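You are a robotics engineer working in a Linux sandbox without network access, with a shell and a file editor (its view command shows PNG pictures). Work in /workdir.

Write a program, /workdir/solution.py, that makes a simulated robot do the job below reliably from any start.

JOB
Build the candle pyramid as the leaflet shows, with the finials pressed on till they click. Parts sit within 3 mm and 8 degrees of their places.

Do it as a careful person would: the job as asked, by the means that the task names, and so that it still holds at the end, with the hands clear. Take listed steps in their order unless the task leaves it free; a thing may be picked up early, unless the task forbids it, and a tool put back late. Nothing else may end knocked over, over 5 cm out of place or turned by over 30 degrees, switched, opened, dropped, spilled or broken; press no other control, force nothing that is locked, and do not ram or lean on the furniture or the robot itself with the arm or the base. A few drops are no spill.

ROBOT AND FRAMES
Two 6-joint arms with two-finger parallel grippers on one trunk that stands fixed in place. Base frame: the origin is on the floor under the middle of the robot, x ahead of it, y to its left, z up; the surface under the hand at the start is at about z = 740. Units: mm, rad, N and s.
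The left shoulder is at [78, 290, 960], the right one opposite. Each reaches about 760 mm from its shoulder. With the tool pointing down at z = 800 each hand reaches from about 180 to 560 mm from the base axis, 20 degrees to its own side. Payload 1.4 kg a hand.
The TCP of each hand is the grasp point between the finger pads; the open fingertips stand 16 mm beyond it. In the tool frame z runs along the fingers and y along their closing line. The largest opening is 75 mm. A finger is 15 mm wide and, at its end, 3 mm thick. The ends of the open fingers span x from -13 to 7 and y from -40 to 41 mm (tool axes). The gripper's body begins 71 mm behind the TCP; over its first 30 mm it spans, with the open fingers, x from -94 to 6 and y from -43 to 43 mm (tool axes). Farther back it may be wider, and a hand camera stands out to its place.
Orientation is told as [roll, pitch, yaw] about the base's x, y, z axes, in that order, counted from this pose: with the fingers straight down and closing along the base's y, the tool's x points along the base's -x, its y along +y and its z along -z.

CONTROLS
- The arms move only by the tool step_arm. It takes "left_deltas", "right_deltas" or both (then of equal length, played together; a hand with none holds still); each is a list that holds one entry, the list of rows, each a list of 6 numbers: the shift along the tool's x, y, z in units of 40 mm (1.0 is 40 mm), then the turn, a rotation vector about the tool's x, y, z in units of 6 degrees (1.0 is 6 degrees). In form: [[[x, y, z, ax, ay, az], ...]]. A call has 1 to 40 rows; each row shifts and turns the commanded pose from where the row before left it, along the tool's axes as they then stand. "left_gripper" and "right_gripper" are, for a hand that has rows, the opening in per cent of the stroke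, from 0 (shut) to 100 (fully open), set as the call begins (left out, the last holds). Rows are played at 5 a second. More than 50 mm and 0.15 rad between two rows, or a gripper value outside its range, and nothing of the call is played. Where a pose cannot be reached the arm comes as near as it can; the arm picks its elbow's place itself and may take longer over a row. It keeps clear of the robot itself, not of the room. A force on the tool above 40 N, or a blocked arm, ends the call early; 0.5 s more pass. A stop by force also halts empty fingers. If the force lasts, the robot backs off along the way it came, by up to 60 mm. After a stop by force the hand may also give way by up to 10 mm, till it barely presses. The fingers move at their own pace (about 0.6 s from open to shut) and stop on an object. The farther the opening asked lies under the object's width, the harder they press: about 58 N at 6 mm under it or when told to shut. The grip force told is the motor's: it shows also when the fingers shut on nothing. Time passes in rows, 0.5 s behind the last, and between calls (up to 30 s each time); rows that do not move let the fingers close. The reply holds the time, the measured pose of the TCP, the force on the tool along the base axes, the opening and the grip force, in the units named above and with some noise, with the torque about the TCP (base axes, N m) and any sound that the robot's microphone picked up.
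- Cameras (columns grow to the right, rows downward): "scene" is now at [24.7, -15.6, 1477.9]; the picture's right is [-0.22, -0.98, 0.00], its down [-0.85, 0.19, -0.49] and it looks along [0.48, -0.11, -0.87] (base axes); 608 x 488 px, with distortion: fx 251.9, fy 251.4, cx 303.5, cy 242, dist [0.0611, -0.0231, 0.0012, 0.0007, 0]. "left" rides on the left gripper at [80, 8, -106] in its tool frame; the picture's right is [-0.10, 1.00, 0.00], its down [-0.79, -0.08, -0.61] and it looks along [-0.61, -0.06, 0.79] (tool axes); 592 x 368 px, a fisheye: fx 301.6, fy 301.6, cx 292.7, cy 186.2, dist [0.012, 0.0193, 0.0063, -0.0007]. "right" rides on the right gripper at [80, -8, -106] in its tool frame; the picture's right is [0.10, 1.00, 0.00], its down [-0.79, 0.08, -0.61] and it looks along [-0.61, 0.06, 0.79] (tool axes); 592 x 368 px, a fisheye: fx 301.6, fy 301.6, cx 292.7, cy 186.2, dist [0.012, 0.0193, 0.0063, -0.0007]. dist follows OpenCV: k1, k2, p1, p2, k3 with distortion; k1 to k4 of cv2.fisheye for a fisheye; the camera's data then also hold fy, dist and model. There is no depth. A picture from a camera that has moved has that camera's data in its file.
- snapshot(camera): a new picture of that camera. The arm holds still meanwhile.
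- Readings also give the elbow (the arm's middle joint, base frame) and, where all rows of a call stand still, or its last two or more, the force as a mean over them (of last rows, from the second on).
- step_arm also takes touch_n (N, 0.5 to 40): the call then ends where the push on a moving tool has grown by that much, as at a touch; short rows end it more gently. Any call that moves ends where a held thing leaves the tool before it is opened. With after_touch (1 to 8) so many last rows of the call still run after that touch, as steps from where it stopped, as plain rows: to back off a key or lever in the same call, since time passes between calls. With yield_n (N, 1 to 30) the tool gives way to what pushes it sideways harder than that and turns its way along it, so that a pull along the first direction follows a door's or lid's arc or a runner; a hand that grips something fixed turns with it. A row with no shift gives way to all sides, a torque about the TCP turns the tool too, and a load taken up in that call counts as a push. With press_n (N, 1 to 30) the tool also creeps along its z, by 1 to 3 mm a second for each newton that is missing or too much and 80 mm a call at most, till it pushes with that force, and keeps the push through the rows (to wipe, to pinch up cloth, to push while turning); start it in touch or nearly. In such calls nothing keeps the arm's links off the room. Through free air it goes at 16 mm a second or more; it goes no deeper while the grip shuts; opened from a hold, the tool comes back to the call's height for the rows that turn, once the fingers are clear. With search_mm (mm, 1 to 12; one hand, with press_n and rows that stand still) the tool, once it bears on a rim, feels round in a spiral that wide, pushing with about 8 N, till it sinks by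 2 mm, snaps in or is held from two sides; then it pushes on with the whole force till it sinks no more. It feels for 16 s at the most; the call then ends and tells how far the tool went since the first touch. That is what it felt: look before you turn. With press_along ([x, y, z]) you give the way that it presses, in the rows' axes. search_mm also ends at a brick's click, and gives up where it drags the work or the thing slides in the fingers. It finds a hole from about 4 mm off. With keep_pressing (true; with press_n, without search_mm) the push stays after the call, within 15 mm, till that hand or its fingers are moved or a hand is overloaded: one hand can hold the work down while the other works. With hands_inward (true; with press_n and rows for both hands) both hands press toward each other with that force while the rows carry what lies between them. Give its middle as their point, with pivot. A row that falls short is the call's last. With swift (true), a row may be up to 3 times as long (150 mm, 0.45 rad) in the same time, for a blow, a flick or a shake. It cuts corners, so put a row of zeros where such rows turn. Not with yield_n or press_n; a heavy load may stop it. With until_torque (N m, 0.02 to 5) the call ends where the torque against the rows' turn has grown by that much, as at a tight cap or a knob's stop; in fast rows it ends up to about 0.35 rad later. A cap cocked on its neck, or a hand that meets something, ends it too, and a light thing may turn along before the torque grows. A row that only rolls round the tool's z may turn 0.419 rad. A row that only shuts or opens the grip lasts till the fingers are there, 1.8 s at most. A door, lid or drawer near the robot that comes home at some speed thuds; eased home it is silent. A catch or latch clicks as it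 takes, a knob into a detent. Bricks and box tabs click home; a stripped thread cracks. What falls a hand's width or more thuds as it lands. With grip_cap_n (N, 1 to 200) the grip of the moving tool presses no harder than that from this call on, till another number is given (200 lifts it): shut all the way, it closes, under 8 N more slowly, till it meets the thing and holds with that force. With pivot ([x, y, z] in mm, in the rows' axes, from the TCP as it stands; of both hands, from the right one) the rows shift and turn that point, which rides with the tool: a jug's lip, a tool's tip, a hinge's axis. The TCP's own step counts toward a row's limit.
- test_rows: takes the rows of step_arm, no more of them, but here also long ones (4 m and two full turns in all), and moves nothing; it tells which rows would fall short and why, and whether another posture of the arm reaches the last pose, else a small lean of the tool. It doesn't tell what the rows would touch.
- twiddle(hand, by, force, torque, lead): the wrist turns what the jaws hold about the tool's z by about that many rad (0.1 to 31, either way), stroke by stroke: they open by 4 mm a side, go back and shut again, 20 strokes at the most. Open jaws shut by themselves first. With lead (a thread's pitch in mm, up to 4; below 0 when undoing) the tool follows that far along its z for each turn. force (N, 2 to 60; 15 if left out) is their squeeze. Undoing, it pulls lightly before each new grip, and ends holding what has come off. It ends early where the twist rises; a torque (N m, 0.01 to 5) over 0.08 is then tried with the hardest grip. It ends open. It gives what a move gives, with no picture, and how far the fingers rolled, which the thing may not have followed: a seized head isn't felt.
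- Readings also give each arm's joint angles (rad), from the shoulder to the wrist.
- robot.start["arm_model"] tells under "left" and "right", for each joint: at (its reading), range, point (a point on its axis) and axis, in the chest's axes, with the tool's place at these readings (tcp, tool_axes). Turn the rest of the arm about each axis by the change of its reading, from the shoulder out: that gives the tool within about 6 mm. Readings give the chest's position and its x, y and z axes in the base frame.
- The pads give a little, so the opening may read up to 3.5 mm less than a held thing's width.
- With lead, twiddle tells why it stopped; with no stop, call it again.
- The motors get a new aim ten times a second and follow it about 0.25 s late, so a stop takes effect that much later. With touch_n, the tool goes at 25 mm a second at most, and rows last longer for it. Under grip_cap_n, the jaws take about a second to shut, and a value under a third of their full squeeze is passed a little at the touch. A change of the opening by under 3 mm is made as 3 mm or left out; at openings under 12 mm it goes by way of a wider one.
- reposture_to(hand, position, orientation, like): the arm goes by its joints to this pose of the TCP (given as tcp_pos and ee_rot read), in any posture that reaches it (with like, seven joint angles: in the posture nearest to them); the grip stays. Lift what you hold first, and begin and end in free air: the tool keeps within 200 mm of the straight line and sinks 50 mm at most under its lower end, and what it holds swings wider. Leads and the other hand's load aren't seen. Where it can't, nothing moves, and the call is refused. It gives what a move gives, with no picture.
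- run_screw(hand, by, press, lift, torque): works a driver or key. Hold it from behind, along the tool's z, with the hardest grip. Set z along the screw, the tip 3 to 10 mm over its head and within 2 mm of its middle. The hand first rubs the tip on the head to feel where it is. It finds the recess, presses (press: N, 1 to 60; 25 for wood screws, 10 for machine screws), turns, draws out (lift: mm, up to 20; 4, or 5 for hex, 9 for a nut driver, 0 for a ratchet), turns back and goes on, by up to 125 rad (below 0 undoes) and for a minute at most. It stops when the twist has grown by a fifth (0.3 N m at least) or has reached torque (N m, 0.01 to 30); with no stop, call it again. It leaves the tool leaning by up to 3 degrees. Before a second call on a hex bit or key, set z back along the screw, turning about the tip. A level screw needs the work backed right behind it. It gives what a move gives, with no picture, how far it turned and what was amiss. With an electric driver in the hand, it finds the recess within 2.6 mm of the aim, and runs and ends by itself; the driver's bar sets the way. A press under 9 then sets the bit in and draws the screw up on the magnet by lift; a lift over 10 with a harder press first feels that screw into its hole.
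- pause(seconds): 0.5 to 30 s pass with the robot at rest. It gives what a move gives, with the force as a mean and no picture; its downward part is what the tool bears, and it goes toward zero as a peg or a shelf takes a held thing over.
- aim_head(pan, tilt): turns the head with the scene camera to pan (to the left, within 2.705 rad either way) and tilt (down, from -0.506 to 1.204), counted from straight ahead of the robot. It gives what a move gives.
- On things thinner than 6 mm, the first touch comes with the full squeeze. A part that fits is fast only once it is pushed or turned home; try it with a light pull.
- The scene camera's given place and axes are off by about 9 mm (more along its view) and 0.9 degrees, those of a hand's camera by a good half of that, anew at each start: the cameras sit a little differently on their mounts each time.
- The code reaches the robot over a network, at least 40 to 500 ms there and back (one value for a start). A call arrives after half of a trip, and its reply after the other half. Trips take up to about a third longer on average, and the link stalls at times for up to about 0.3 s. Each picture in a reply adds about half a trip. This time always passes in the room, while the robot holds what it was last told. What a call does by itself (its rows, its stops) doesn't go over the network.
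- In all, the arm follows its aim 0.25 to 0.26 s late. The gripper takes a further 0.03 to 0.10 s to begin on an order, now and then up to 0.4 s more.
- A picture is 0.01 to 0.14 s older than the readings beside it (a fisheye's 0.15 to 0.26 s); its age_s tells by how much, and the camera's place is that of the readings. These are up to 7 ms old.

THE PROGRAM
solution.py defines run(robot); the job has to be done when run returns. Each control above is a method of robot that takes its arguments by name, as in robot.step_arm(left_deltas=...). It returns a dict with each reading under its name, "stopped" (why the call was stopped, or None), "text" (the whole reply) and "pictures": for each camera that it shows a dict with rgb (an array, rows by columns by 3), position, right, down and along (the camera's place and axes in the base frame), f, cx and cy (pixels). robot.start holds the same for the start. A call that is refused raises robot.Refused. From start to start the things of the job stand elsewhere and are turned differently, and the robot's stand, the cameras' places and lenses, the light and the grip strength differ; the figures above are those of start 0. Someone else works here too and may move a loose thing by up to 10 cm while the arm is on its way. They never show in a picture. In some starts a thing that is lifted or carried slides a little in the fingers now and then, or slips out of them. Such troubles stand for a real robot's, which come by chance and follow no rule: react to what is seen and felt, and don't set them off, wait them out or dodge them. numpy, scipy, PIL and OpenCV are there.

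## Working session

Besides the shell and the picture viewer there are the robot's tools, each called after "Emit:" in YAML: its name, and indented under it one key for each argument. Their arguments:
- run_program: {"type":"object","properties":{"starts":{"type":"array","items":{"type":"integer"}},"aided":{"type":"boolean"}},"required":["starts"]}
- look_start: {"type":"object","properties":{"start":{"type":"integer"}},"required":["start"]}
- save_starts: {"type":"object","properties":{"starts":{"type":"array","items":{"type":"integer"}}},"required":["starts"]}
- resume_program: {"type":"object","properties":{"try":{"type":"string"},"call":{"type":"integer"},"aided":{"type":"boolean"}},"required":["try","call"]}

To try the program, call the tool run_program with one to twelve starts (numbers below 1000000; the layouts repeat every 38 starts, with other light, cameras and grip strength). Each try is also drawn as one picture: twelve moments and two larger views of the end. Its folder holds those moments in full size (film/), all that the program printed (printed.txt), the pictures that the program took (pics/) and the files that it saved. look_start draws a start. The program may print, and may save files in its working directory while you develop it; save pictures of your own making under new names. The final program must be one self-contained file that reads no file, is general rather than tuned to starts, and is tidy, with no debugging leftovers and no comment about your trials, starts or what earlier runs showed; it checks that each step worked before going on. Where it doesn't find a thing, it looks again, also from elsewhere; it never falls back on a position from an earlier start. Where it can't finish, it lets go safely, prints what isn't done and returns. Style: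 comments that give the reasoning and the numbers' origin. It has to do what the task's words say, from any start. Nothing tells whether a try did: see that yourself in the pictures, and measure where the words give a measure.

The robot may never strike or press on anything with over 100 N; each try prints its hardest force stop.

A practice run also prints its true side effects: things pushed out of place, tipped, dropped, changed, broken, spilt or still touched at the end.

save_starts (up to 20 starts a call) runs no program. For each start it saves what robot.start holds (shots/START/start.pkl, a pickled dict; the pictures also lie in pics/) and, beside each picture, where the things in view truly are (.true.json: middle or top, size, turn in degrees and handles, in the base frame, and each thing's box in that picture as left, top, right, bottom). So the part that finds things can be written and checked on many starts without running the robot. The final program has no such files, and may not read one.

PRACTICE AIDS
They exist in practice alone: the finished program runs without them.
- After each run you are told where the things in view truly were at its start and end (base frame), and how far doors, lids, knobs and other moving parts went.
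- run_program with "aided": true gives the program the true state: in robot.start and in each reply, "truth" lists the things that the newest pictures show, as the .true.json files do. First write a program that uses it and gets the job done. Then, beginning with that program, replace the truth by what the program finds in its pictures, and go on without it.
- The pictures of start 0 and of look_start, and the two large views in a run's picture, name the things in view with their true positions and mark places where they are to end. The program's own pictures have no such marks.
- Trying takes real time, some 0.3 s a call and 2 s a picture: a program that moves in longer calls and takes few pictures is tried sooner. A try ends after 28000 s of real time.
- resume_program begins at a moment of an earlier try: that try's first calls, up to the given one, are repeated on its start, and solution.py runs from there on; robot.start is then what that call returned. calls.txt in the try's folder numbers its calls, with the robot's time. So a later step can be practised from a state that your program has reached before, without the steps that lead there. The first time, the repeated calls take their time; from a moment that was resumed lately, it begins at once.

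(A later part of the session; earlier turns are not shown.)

View /workdir/tmp/a.png

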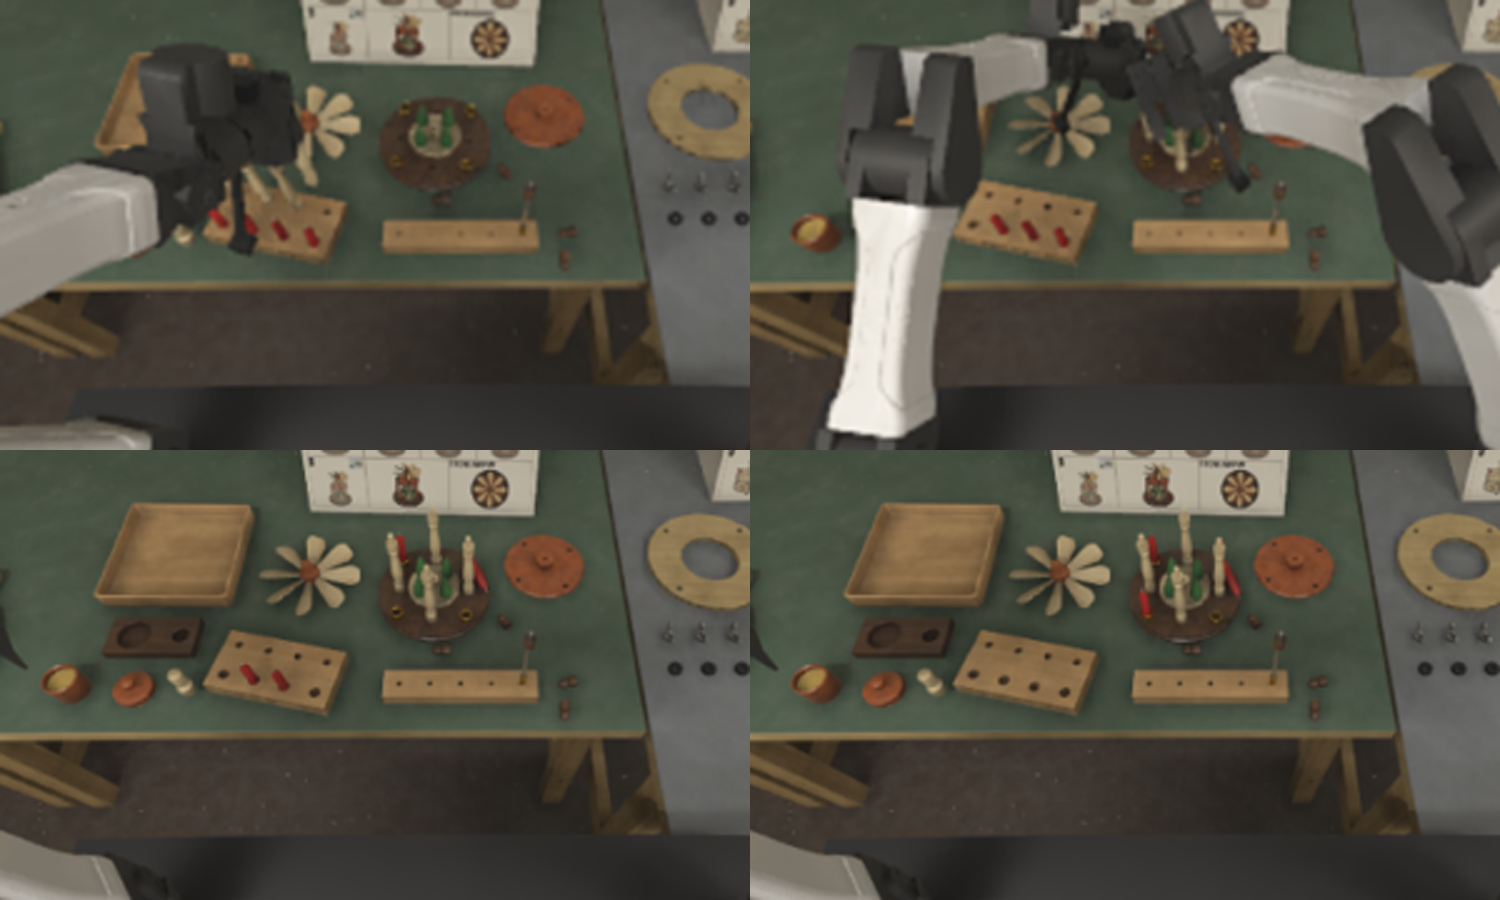

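```bash
cd /workdir && cat > pv.py <<'E'
"""pv.py RUN name,name,... [cols] [crop x0,y0,x1,y1]"""
import sys,cv2,numpy as np,glob
run=sys.argv[1]; names=sys.argv[2].split(','); c=int(sys.argv[3]) if len(sys.argv)>3 else 3
ims=[]
for n in names:
    cam={'l':'left','r':'right','s':'scene'}[n[-1]]
    im=cv2.imread('/workdir/runs/%s/pics/%03d_%s.png'%(run,int(n[:-1]),cam))
    if len(sys.argv)>4:
        x0,y0,x1,y1=map(int,sys.argv[4].split(',')); im=im[y0:y1,x0:x1]
    im=cv2.resize(im,(592,368),interpolation=cv2.INTER_CUBIC) if im.shape[:2]!=(368,592) else im
    im=(255*(im/255.)**0.8).astype(np.uint8)
    cv2.putText(im,n,(5,22),0,0.7,(0,255,255),2); ims.append(im)
ims+=[0*ims[0]]*(-len(ims)%c); S=np.vstack([np.hstack(ims[k:k+c]) for k in range(0,len(ims),c)])
f=min(1.3,1600/S.shape[1]); cv2.imwrite('/workdir/tmp/a.png',cv2.resize(S,None,fx=f,fy=f,interpolation=cv2.INTER_AREA))
E
python pv.py 047_start1011 660r,677r,678l,681r,682l,685r,686l,698r,699l,708r,713l,732r 3
```

```text
(no output)
```

View /workdir/tmp/a.png

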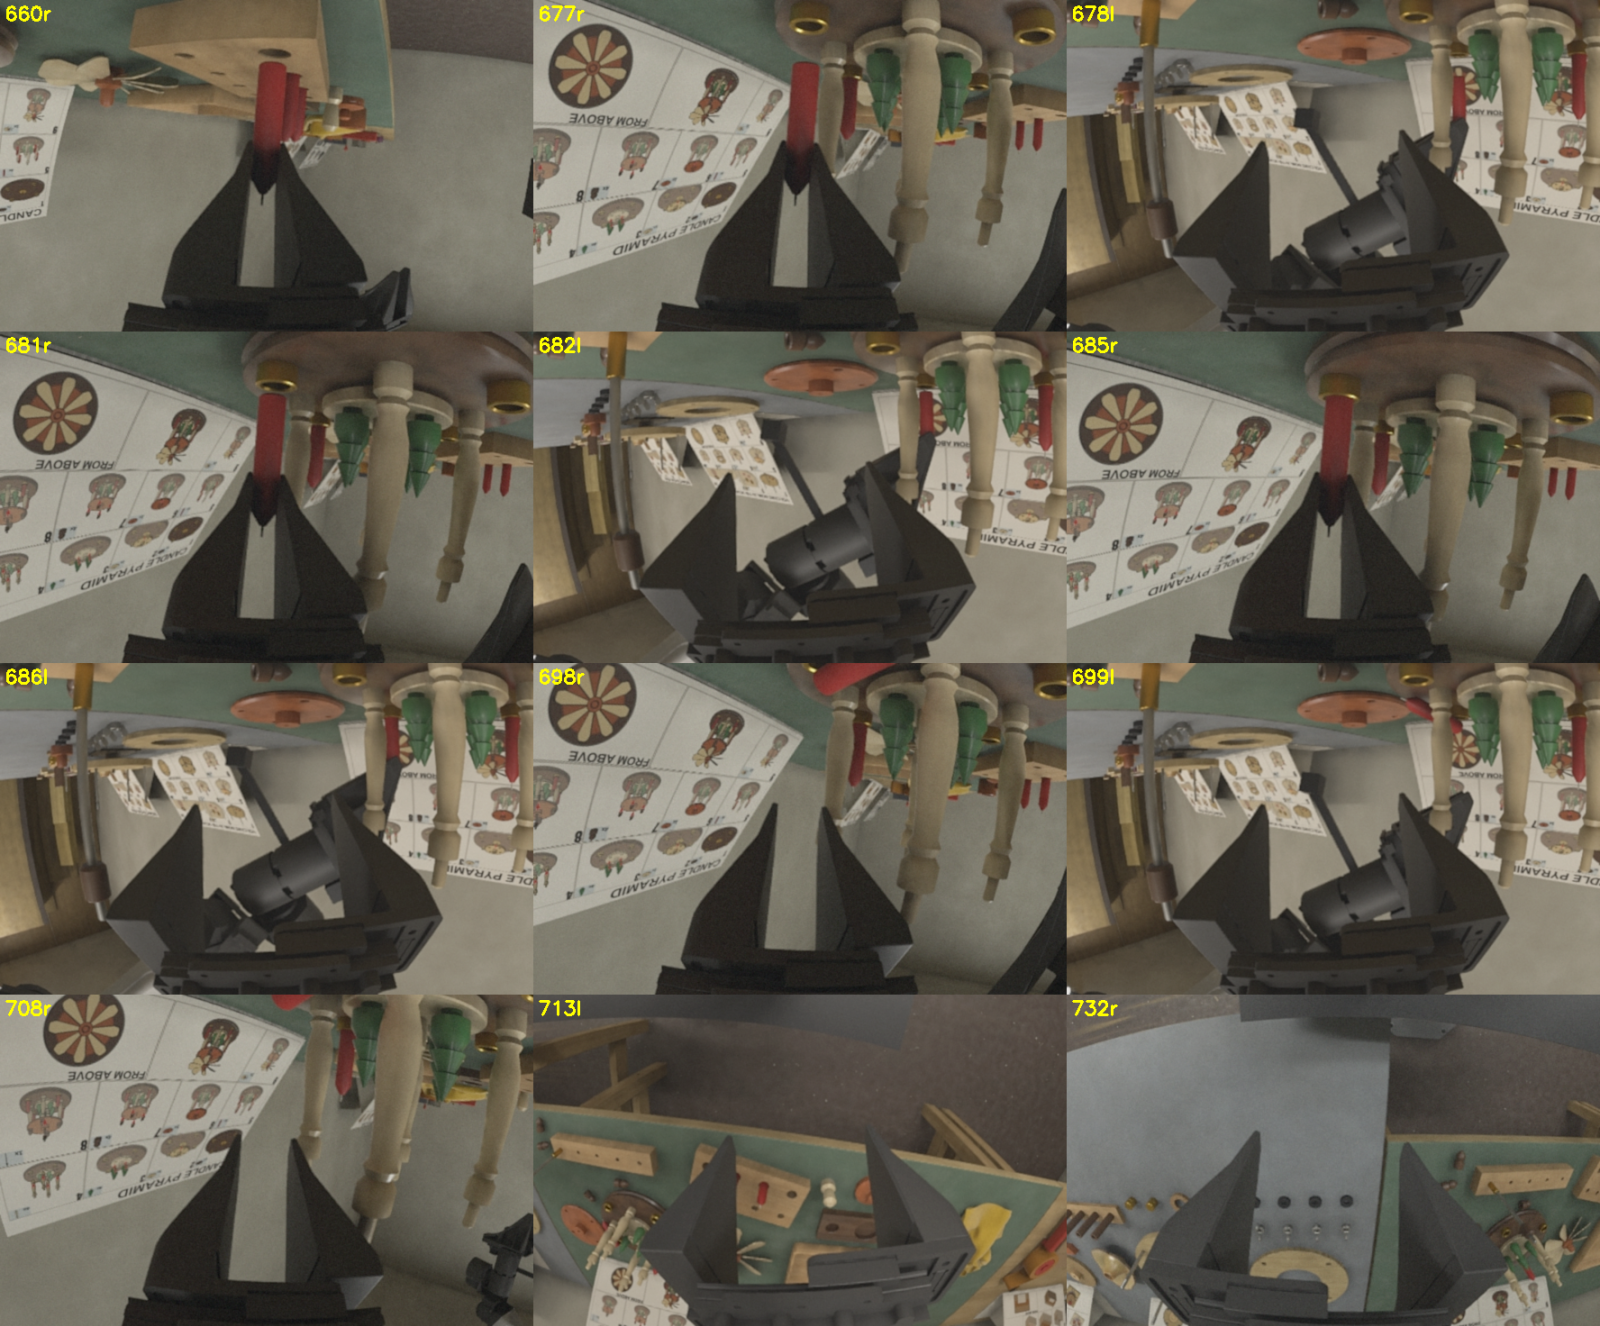

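```bash
cd /workdir && cat src/p8_job.py
```

```text
# ---------------------------------------------------------------- the job

# The leaflet's steps after the base: the part, what carries it, where on that its foot goes, and the mouths.
STEPS = [(TURNTABLE, BASE, [23.2 * UP], [7.8]),
         (TREE, TURNTABLE, TREE_FEET, [7.2]),
         (PILLAR, BASE, PILLAR_FEET, [12]),
         (CANDLE, BASE, CUPS, [10.5]),
         (CROWN, BASE, [130 * UP], [17]),
         (FINIAL, PILLAR, [131 * UP], [8]),
         (SHAFT, CROWN, [-100 * UP], [125, 20]),
         (WHEEL, SHAFT, [148.6 * UP], [13.4])]
TIGHT = CANDLE, FINIAL
REGRASP = 5.0       # the cost of setting a part down and taking it anew
AWKWARD = 7.0       # a grasp that costs more is worth avoiding
HOPELESS = 25.0     # what it counts to have no grasp at all
SURE_REACH = 630.0  # from an arm's root, to a part that lies on the bench
RELEASED, LEANING = sigmas(1, 2.5, 1.5, 1), sigmas(2.5, 2, 10, 1)   # a part let go in its seat, a tree in a cup
EIGHTHS = turn_z(np.arange(0, 360, 45) * DEG)


def seats_on(things, step):
    shape, carrier, feet, mouths = step
    seats = [Seat(shape, thing, frame(foot), mouths) for thing in things if thing.shape is carrier for foot in feet]
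    return sorted(seats, key=lambda seat: -seat.place[0])   # far ones first, while the way to them is free


def pyramid_on(base, steps):
    """The base with the seats of all parts that these steps put on it."""
    things = [base]
    for step in steps:
        things += seats_on(things, step)
    return things


def is_tippy(thing):
    return thing.shape in (TREE, PILLAR, SHAFT) and not tilt_of(thing.pose)


def carried(things, way):
    return [Thing(thing.shape, way @ thing.pose, FIXED) for thing in things]


def swept(parts, base, way):
    """The parts that the base would brush on that move."""
    centres = np.linspace(base.place, moved(way, base.place), 5)[:, :2]
    gaps = [cKDTree(moved(part.pose, part.shape.skin)[:, :2]).query(centres)[0] - BASE.radius for part in parts]
    return [part for part, gap in zip(parts, gaps) if gap.min() < min(gap[0] - 0.5, 11)]


class Builder(Handler):
    site = np.zeros(3)  # where the base was last found to stand well
    ready_for = None    # the number of the step that the bench was last made ready for

    def build(self):
        if not self.things:  #DEV-
            self.get_to_know()
            checkpoint(self, "survey")  #DEV
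        for _ in range(40):     # twice the number of parts, since some may have to be set again
            if not self.persist():
                return
        raise Trouble("parts keep coming off")

    def advance(self, thorough):
        """Sets the next part in the leaflet's order and tells whether there was one. If not, the hands go clear."""
        self.heed_pops()
        for number, step in enumerate(STEPS):
            if self.open_seats(step):
                if any(arm.held and arm.held.shape is not step[0] for arm in self.arms):
                    self.deliver(self.places_aside())
                if thorough and not any(arm.held for arm in self.arms):
                    self.prepare(number)
                for _ in range(8 if thorough and step[0] is PILLAR else 0):
                    if not any(self.rake_in(finial, self.open_seats(step)[0]) for finial in self.loose(FINIAL)):
                        break
                self.fill(self.open_seats(step)[0])
                checkpoint(self, step[0].name)  #DEV
                return True
        self.back_off(True)
        return False

    def heed_pops(self):
        """A finial that was bumped loose looks like the others, so all of them are then pressed again."""
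        for arm in self.arms:
            for finial in self.all(FINIAL) if arm.pops else ():
                if finial.foot is not None:
                    finial.hang(None, finial.pose, RELEASED)
                    finial.foot, finial.clicked, finial.presses = None, False, 1
            arm.pops = 0

    def prepare(self, number):
        if np.linalg.norm(self.one(BASE).place - self.site) > 15:
            self.set_base(number)
        elif number != self.ready_for:
            self.clear_behind(number)
        self.site = self.one(BASE).place
        if number != self.ready_for and STEPS[number][0] in (PILLAR, CANDLE, CROWN):
            # Once the pillars stand, a hand reaches in between them only where the spin nears its limit.
            self.square_turntable(3 if STEPS[number][0] is PILLAR else 5)
        self.ready_for = number

    def get_to_know(self):
        """Surveys the bench, and looks again from elsewhere while that fails or a part is missing."""
        for pan in (0, 0.25, -0.25):
            try:
                self.survey(pan)
                break
            except Trouble as trouble:
                print(f"Trouble: {trouble}.")
        else:
            raise Trouble("the kit cannot be made out")
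        for _ in range(2):
            if any(len(self.all(shape)) < count for shape, count in COUNTS.items() if shape is not LEAFLET):
                self.take_stock()

    def find_missing(self):
        """A tree or a pillar that is found upright in its hole needs no pressing, so it counts as set."""
        known = list(self.things)
        super().find_missing()
        for seat in seats_on(self.things, STEPS[1]) + seats_on(self.things, STEPS[2]):
            for part in self.loose(seat.shape):
                if part not in known and seat.has(part, 2):
                    seat.keep(part)

    def persist(self):
        """Advances by one part, and after trouble tries anew. The last tries leave out what only prepares."""
        for attempt in range(9):
            try:
                return self.advance(attempt < 5)
            except Trouble as trouble:
                print(f"Trouble: {trouble}.")
                note("TROUBLE", trouble); trouble_hook(self)  #DEV
                self.recover(isinstance(trouble, Changed), attempt % 3 == 2)
        raise Trouble("too many tries have failed")

    def recover(self, changed, afresh):
        """Backs off, and takes stock if the bench has changed. To begin afresh, it also empties the hands."""
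        for arm in self.arms:
            if not arm.is_parked():
                self.mishaps.append(arm.pose)
                arm.doubt += np.diag([0.004, 0.004]) ** 2   # a contact may have taught it wrong leads
        for attempt in range(4):
            try:
                self.back_off(afresh and attempt < 2)
            except Trouble as trouble:
                print(f"Trouble: {trouble}.")
                note("TROUBLE2", trouble)  #DEV
                changed = True
            if all(arm.is_parked() for arm in self.arms):
                return self.take_stock() if changed or afresh else None
        raise Trouble("an arm cannot get clear")

    def back_off(self, emptied):
        for arm in sorted(self.arms, key=lambda arm: (arm.held is not None, -arm.opening)):
            if arm.held and arm.held.clicked:
                seats = [seat for step in STEPS if step[0] is arm.held.shape for seat in seats_on(self.things, step)]
                self.finish([arm], min(seats, key=lambda seat: np.linalg.norm(seat.offset(arm.held))))
            if arm.held and emptied and self.best_place(self.places_aside())[0] < np.inf:
                self.deliver(self.places_aside())
            self.park(arm)

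    def places_aside(self):
        """Where the held part can be put down: as it would rest, or failing that, however it sits in the fingers."""
        part, relief = self.arms[0].held or self.arms[1].held, self.relief()
        stations = self.stations_for(part.shape, relief)
        for station in stations:
            station.rest = REGRASP * is_tippy(station)
        spots = self.free_spots(relief, part.shape.reach + 10)
        for spot, heading, lean in itertools.product(spots, (-45, 0, 45), (0, 30)):
            rotation = attitude(heading * DEG, lean * DEG)
            depth = -(np.r_[FINGER_POINTS, moved(part.local, part.shape.skin)] @ rotation[2]).min()
            stations.append(Seat(part.shape, None, frame(spot + (depth + 2) * UP, rotation) @ part.local))
            stations[-1].rest = HOPELESS
        return stations

    def open_seats(self, step):
        self.one(step[1])
        return [seat for seat in seats_on(self.things, step)
                if not any(part.parent is seat.parent and seat.has(part, 5) for part in self.all(seat.shape))]

    def loose(self, shape):
        return [part for part in self.all(shape) if part.parent is None]

    def pick_cost(self, part, relief):
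        return Holds(self.arms, part, relief).costs.min()

    def set_base(self, number):
        """Slides and turns the base by one of its cups, if need be, so that all seats and all parts can be got at."""
        base = self.one(BASE)
        group = [base] + [thing for thing in self.things if base in thing.chain()[1:]]
        staying = []
        for _ in range(8):  # the cup turns a little in the grip, and parts may have to be moved in between
            parts = [part for shape in (FINIAL, TREE, TURNTABLE, CROWN, WHEEL)
                     for part in self.loose(shape) if part not in staying]
            move = self.plan_base(group, parts, number)
            blocking = swept(parts, base, move[0]) if move else []
            if blocking:
                if not self.move_aside(blocking[0], *carried([base], move[0])):
                    staying.append(blocking[0])
                continue
            if move:
                self.drag(group, *move)
            if not (self.clear_behind(number) or move):
                return

    def plan_base(self, group, parts, number):
        """The best move for the base, if any is worth while. The parts can be taken out of its way."""
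        base = group[0]
        small = sorted((part for part in parts if part.shape.is_small), key=lambda part: -part.middle[0])
        now = {part: self.pick_cost(part, self.relief([part])) for part in parts}
        at_best = {part: np.clip(self.pick_cost(part, self.relief([*group, part])), AWKWARD, 3 * HOPELESS)
                   for part in small}

        def cost(way, limit):
            there, gone = Thing(BASE, way @ base.pose, FIXED), swept(parts, base, way)
            total = sum(2 * REGRASP + now[part] for part in gone)
            for part in small:
                if total < limit and part not in gone and np.linalg.norm(part.middle - there.middle) < 250:
                    then = self.pick_cost(part, self.relief([*group, *gone, part], [there]))
                    total += np.clip(then, at_best[part], 3 * HOPELESS) - at_best[part]
            return total + self.hardest_seat(there, number, limit - total)

        shifts = [np.zeros(3)] + [length * level(way * DEG)
                                  for length in (20, 40, 60, 85, 115) for way in range(90, 271, 30)]
        cups = [Thing(CUP, frame(cup), FIXED, base) for cup in CUPS]
        return self.plan_slide(group, cups, shifts, range(-42, 43, 14), cost, parts)

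    def shift_rack(self, part):
        """Makes room for a part by sliding the long rack, by less than what would count as out of place."""
        for rack in self.all(LONG_RACK):
            riders = [shaft for shaft in self.loose(SHAFT) if stands_in(shaft, rack)]
            home, group = self.homes.setdefault(rack, rack.place), [rack, *riders, *self.all(SLEEVE)]
            shifts = [home - rack.place + length * level(way * DEG) for length in (25, 40) for way in range(0, 360, 45)]
            bars = [Thing(BAR, frame([0, y, 0], turn_z(90 * DEG)), FIXED, rack) for y in (-30, 0, 30)]

            def cost(way, limit):
                return self.pick_cost(part, self.relief([part, *group], carried(group, way)))

            move = self.plan_slide(group, bars, shifts, [0], cost)
            if move:
                self.drag(group, *move)

    def square_turntable(self, within):
        """Turns the turntable back by one of its trees, to within so many degrees, since any touch spins it."""
        turntable, trees = self.one(TURNTABLE), self.all(TREE)

        def cost(way, limit):
            return HOPELESS * np.allclose(way, np.eye(4))

        for attempt in range(5):
            spin = -wrapped(bearing(turntable.local[:3, 0]), 90 * DEG) / DEG
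            note("SPIN", spin)  #DEV
            askew = abs(spin) > within + attempt / 2
            move = askew and self.plan_slide([turntable, *trees], trees, [np.zeros(3)], [spin], cost)
            if not move:
                return
            self.drag([turntable, *trees], *move)

    def plan_slide(self, group, handles, shifts, spins, cost, movable=()):
        """The move of a thing, with what stands in it, that lowers the cost most for the least effort, if one does."""
        thing, fixed, others, whole = group[0], self.relief([*group, *movable]), self.relief(group), self.relief()
        holds = [Holds(self.arms, handle, whole, picking=False) for handle in handles]
        tools = np.reshape([each.tools for each in holds], (-1, 4, 4))
        openings = np.ravel([each.openings for each in holds])
        moves = [(1 + np.linalg.norm(shift) / 70 + (spin / 35) ** 2, shift, spin * DEG)
                 for shift in shifts for spin in spins]
        least, best = cost(np.eye(4), np.inf), None
        for effort, shift, spin in sorted(moves, key=lambda move: move[0]):
            shares = np.linspace(0, 1, 5)
            ways = frame(thing.place + shares[:, None] * shift, turn_z(shares * spin)) @ frame(-thing.place)
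            gaps = fixed.gaps(moved(ways @ thing.pose, thing.shape.skin), below=-1.0)
            if effort + 1.5 > least or gaps.min() < min(gaps[0], 11):
                continue
            total = effort + cost(ways[-1], least - effort)
            if total < least:
                drags = np.stack([each.costs for each in holds], 1).reshape(2, -1)
                for (arm, each), way in itertools.product(zip(self.arms, drags), ways[2::2]):
                    each[each < np.inf] += pose_costs(arm, way @ tools[each < np.inf], others, openings.max())
                if drags.min() < np.inf:
                    which, grasp = np.unravel_index(drags.argmin(), drags.shape)
                    least, best = total, (ways[-1], self.arms[which], tools[grasp], openings[grasp])
                    note("  base move", thing.shape.name, shift, spin / DEG, total - effort, drags.min())  #DEV
        return best

    def drag(self, group, way, arm, tool, opening):
        thing, slack = group[0], group[0].slack
        aim = self.grasp(arm, thing, tool, opening, opening - PICK_ROOM)
        # The pads have already drawn the thing to the middle between them.
        goal = way @ arm.pose @ frame(moved(inverse(arm.pose), aim[:3, 3]) * [0, 1, 0])
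        try:
            arm.glide(goal, 5.0, learn=False)
            if thing.shape is TURNTABLE:    # a millimetre at a tree is two degrees
                arm.settle(goal, arm.place, 0.5)
        finally:
            for each in group:
                if each.parent not in group:
                    each.hang(each.parent, way @ each.pose, each.slack)
            self.release(arm)
        thing.slack = slack * [4, 4, 1, 1, 1, 3]
        self.see([arm], thing)
        thing.slack = slack
        note("  base now", thing.place, bearing(thing.local[:3, 0]) / DEG)  #DEV

    def foresee(self, base, number, without=(), besides=()):
        """The relief as it will be when the step of that number begins."""
        used = [BASE] + [step[0] for step in STEPS[:number]]
        gone = [thing for thing in self.things if thing.shape in used or thing.foot is not None]
        return self.relief([*without, *gone], [*besides, *pyramid_on(base, STEPS[:number])])

    def hardest_seat(self, base, now, limit):
        """The cost of the hardest seat from this step on, on a base in that place, or any cost over the limit."""
        worst = 0.0
        for number in (3, 5, 1, 2, 6, 7):   # the likeliest to be hard come first
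            if number >= now and worst < min(limit, HOPELESS):
                relief = self.foresee(base, number)
                for seat in seats_on(pyramid_on(base, STEPS[:number]), STEPS[number]):
                    if worst < min(limit, HOPELESS):
                        worst = max(worst, seat.find_holds(self.arms, relief).costs.min())
        return min(worst, HOPELESS)

    def clear_behind(self, now):
        """Brings parts of later steps out from where the growing pyramid would shut them in; tells whether it has."""
        base, cleared = self.one(BASE), False
        for number, step in list(enumerate(STEPS))[now + 1:]:
            for part in self.loose(step[0]):
                cost = self.pick_cost(part, self.foresee(base, number + 1, self.all(step[0])))
                if cost > AWKWARD and self.pick_cost(part, self.relief([part])) < cost - REGRASP:
                    cleared |= self.move_aside(part, base)
        return cleared

    def move_aside(self, part, base):
        """Puts the part where it can be got at when the pyramid has grown on that base; tells whether it could."""
        number = [step[0] for step in STEPS].index(part.shape)
        seat = seats_on(pyramid_on(base, STEPS[:number]), STEPS[number])[-1]
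        seat.find_holds(self.arms, self.foresee(base, number))
        stations = self.stations(seat, self.relief([part], pyramid_on(base, STEPS[:number + 1])))
        stations = [station for station in stations if not station.parent]
        note("CLEAR", part.shape.name, part.middle.round())  #DEV
        cost, *pick = self.best_pick([part], stations)
        if cost < np.inf:
            self.lift(self.fetch(*pick))
            self.deliver(stations)
        return bool(cost < np.inf)

    def rake_in(self, finial, seat):
        """Draws a finial nearer that lies beyond the fingers' reach, and tells whether it has.

        The rake is the foot of a pillar, which then stays in the hand for the next stroke, or for that seat.
        """
        strokes, relief = self.strokes_for(finial), self.relief([finial])
        if strokes and not any(arm.held for arm in self.arms):
            seat.find_holds(self.arms, relief)
            detour = np.min([start.find_holds(self.arms, relief).least + start.rest for start, _ in strokes], 0)
            cost, *pick = self.best_pick(self.loose(PILLAR), [seat], detour)
            note("RAKE pick", cost, detour.min())  #DEV
            if cost < np.inf:
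                self.lift(self.fetch(*pick))
        choices = []
        for arm, (start, way) in itertools.product([arm for arm in self.arms if arm.held], strokes):
            tools = start.pose @ SPINS @ inverse(arm.held.local)
            costs = np.max([pose_costs(arm, shifted(tools, share * way), relief, arm.opening, start.lift)
                            for share in (0, 0.5, 1)], 0)
            costs += start.rest + self.unease(tools)
            if costs.min() < np.inf:
                choices.append((costs.min(), arm, Seat(PILLAR, finial, start.local @ SPINS[costs.argmin()]), way))
        if choices:
            _, arm, start, way = min(choices, key=lambda choice: choice[0])
            note("RAKE", finial.middle, finial.pose[:3, 2], "way", way, "pillar", start.pose[:3, 2], "cost", _, start.rest)  #DEV
            self.place(arm, start)
            arm.glide(shifted(start.tool(arm.held, -2), way), 4.0, learn=False)
            self.things.remove(finial)
            self.back_off(False)
            self.take_stock()
            checkpoint(self, "rake")  #DEV
        return bool(choices)

    def strokes_for(self, finial):
        """For a finial that needs them, pairs of a pillar's place behind it and the way to draw it from there."""
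        if any(np.hypot(*(finial.middle - arm.calibration.root)[:2]) < SURE_REACH for arm in self.arms):
            return []
        now, later = self.relief([finial]), self.foresee(self.one(BASE), 6, self.all(FINIAL))
        if self.pick_cost(finial, later) < 2 * AWKWARD:
            return []
        spot, strokes = np.r_[finial.middle[:2], TABLE], []

        def cost_at(goal):
            # It turns as it is pushed, so a goal is the better the more of its turns can be picked up there.
            turns = [Thing(FINIAL, frame(goal, spin) @ FINIAL.rests()[1], FIXED) for spin in EIGHTHS[:4]]
            return np.mean([min(self.pick_cost(turned, later), HOPELESS) for turned in turns])

        for direction in level(np.arange(100, 261, 20) * DEG):
            lengths = [far for far in (45, 90, 135) if now.gaps(spot + np.outer(range(20, far, 5), direction)) >= 15]
            cost = min([HOPELESS] + [length / 25 + cost_at(spot + length * direction) for length in lengths])
            behind = spot - (FINIAL.reach + 11) * direction + 8 * UP
            for arm, slant in itertools.product(self.arms, (5, 20, 35)) if cost < HOPELESS else ():
                pose = frame(behind, turn_z(bearing(spot - arm.calibration.root)) @ turn_y(-slant * DEG))
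                if now.gaps(moved(shifted(pose, np.outer(range(0, 61, 10), direction)), PILLAR.skin)).min() >= 6:
                    strokes.append((Seat(PILLAR, finial, inverse(finial.pose) @ pose), 60 * direction))
                    strokes[-1][0].rest = cost + slant / 15
        return strokes

    def fill(self, seat):
        """Brings a part to the seat, by way of places on the bench if no one grasp will do."""
        for _ in range(5):
            relief, places = self.relief(), [seat]
            stuck = [part for part in self.loose(seat.shape) if seat.has(part, 30)]
            seat.find_holds(self.arms, self.relief(stuck))
            if stuck and any(arm.held for arm in self.arms):
                self.deliver(self.places_aside())
                continue
            if stuck and seat.shape in TIGHT and seat.aside(stuck[0]) < 4 and tilt_of(stuck[0].pose) < 12 * DEG:
                # It has found its way in. Lifting a finial from here could pull its pillar out.
                if self.finish([self.fetch(*self.best_pick(stuck, places)[1:])], seat):
                    return
                continue
            if not any(arm.held for arm in self.arms):
                parts = stuck or self.loose(seat.shape)
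                if parts and all(self.pick_cost(part, self.relief([part])) > 2 * AWKWARD for part in parts):
                    self.shift_rack(parts[0])
                    relief = self.relief()
                cost, *pick = self.best_pick(parts, places)
                if cost > seat.holds.costs.min() + REGRASP + 4:
                    places += self.stations(seat, self.relief(parts) if len(parts) == 1 else relief)
                    cost, *pick = self.best_pick(parts, places)
                note("FETCH", seat.shape.name, "for", seat.place, "cost", cost)  #DEV
                self.lift(self.fetch(*pick))
            if len(places) == 1 and self.best_place(places)[0] > seat.holds.costs.min() + 3 * REGRASP:
                places += self.stations(seat, relief)
            if self.deliver(places):
                return
        raise Trouble(f"the {seat.shape.name} does not come to sit")

    def stations(self, seat, relief):
        """Free places on the bench, each with the cost of getting a part from there to the seat."""
        stations = self.stations_for(seat.shape, relief)
        if seat.shape is TREE:
            # A hand that has taken a lying tree meets the bench before the tree is upright. But a
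            # candle cup takes the tree's foot at a slant, and there it can be taken anew.
            stations += [Seat(TREE, self.one(BASE), frame(cup + 10 * UP, spin @ turn_y(20 * DEG)) @ frame(-5 * UP))
                         for cup in CUPS for spin in EIGHTHS]
        for station in stations:
            station.find_holds(self.arms, relief)
        for _ in range(3):
            onward = np.min([place.holds.least + place.rest for place in [seat] + stations], 0)
            for station in stations:
                station.rest = REGRASP * (1 + 3 * is_tippy(station)) + (station.holds.costs + onward).min()
        return stations

    def stations_for(self, shape, relief):
        stations = []
        for rest in shape.rests():
            radius = shape.reach if tilt_of(rest) else min(shape.reach, shape.radius + 20)
            spins = EIGHTHS if tilt_of(rest) else EIGHTHS[:1 + GRASPS[shape].keyed]
            for spot in self.free_spots(relief, radius + 10):
                stations += [Seat(shape, None, frame(spot, spin) @ rest) for spin in spins]
        return stations

    def free_spots(self, relief, radius):
        """The roomiest spots within easy reach of the left arm, of the right one and of both."""
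        heights = relief.layers[0][tuple(np.moveaxis(GRID[..., :2] - relief.CORNER, -1, 0).astype(int))]
        bench = ndimage.binary_fill_holes(ndimage.binary_closing(self.bare, iterations=3))
        inside, room, headroom = (GRID_STEP * ndimage.distance_transform_edt(free)
                                  for free in (bench, heights == 0, heights < 60))
        room = np.minimum(room, inside + 0.6 * max(radius - 50, 0))     # a large part may overhang the bench a little
        merits = np.where(room > radius, room.clip(None, radius + 35) + 0.3 * headroom.clip(None, 160), -np.inf)
        reaches = np.linalg.norm([(GRID - arm.calibration.root)[..., :2] for arm in self.arms], axis=-1)
        stretch, spots = np.abs(reaches - reaches.clip(350, 430)), []   # in that ring a hand can lean most freely
        for penalty in [np.maximum(*stretch), *stretch] * 2:
            if merits.max() > -np.inf:
                spots.append(GRID.reshape(-1, 3)[np.argmax(merits - 0.5 * penalty)])
                merits[np.linalg.norm(GRID - spots[-1], axis=2) < 80] = -np.inf
        return spots

    def best_pick(self, parts, places, detour=0.0):
        """The cheapest way to take one of the parts to one of the places."""
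        picks = [(np.inf, None, None, None)]
        onward = detour + np.min([place.holds.least + place.rest for place in places] or [np.inf], 0)
        for part in parts:
            holds = Holds(self.arms, part, self.relief([part]))
            costs = holds.costs + onward + self.unease(holds.tools)
            picks.append((costs.min(), part, holds, np.unravel_index(costs.argmin(), costs.shape)))
        return min(picks, key=lambda pick: pick[0])

    def fetch(self, part, holds, choice):
        if part is None:
            raise Trouble("no part for this step can be got at")
        arm = self.arms[choice[0]]
        note("  pick", part.middle, "tilt %.0f" % (tilt_of(part.pose) / DEG), arm.name, holds.costs[choice], holds.tools[choice[1:]][:3, 2])  #DEV
        self.grasp(arm, part, holds.tools[choice[1:]], holds.openings[choice[1:]], GRASPS[part.shape].widths[choice[1]])
        self.take(arm, part, GRASPS[part.shape].crossings[choice[1]])
        return arm

    def best_place(self, places):
        """The cheapest of the places for the part as it sits in the hand, with the spin to give it there."""
        arm, relief, choices = self.arms[self.arms[0].held is None], self.relief(), [(np.inf, None, None, None)]
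        for place in places:
            spins = SPINS[::9] if GRASPS[place.shape].keyed else SPINS
            tools = place.pose @ spins @ inverse(arm.held.local)
            costs = np.minimum(*(pose_costs(arm, tools, relief, arm.opening + 2 + RELEASE_ROOM, place.lift, reserve)
                                 + 4 * (1 - reserve) for reserve in (0, 1)))
            costs += place.rest + self.unease(tools) + slant_costs(tools)
            choices.append((costs.min(), arm, place, spins[costs.argmin()]))
        return min(choices, key=lambda choice: choice[0])

    def deliver(self, places):
        """Puts the held part down in the best of the places; tells whether it now sits in the pyramid."""
        cost, arm, seat, spin = self.best_place(places)
        if np.isinf(cost):
            raise Trouble("there is no place for the part as it is held")
        note("  deliver", "SEAT" if seat.mouths else "station", seat.middle, cost - seat.rest, (seat.pose @ spin @ inverse(arm.held.local))[:3, 2])  #DEV
        seat = Seat(seat.shape, seat.parent, seat.local @ spin, seat.mouths)
        return self.finish(self.place(arm, seat), seat)

    def finish(self, arms, seat):
        """Presses the held part home if it is a tight one, lets go of it and looks whether it sits."""
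        arm, part = arms[0], arms[0].held
        home = not seat.mouths or part.shape not in TIGHT or part.clicked or self.press(arm, seat)
        part.hang(None, seat.pose, RELEASED if seat.mouths else LEANING if seat.parent else STANDING)
        try:
            self.release(arm)
        finally:
            if part.clicked:
                seat.keep(part)
        if seat.parent:
            self.see(arms, part, self.landmarks(seat))
            note("RESULT", part.middle - seat.middle, tilt_of(part.pose) / DEG)  #DEV
            within = 2.5 if home else 1.2
            if part.shape is FINIAL:
                # It counts by its click, short of which it stands over 1 mm proud. If it is lower
                # and a second press makes no sound either, its click has gone unheard.
                within = 0.8 * (part.presses > 1 and not home)
            if seat.mouths and seat.has(part, within):
                seat.keep(part)
            if part.parent:
                print(f"A {part.shape.name} has {'clicked on' if part.clicked else 'been seen in its place'}.")
            if part.shape in (PILLAR, CANDLE):
                self.find_spin()
            if self.fallen(0.65 * GOOD):
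                raise Changed("a part of the pyramid does not show")
        self.park(self.other(arm))
        return part.parent is not None
```

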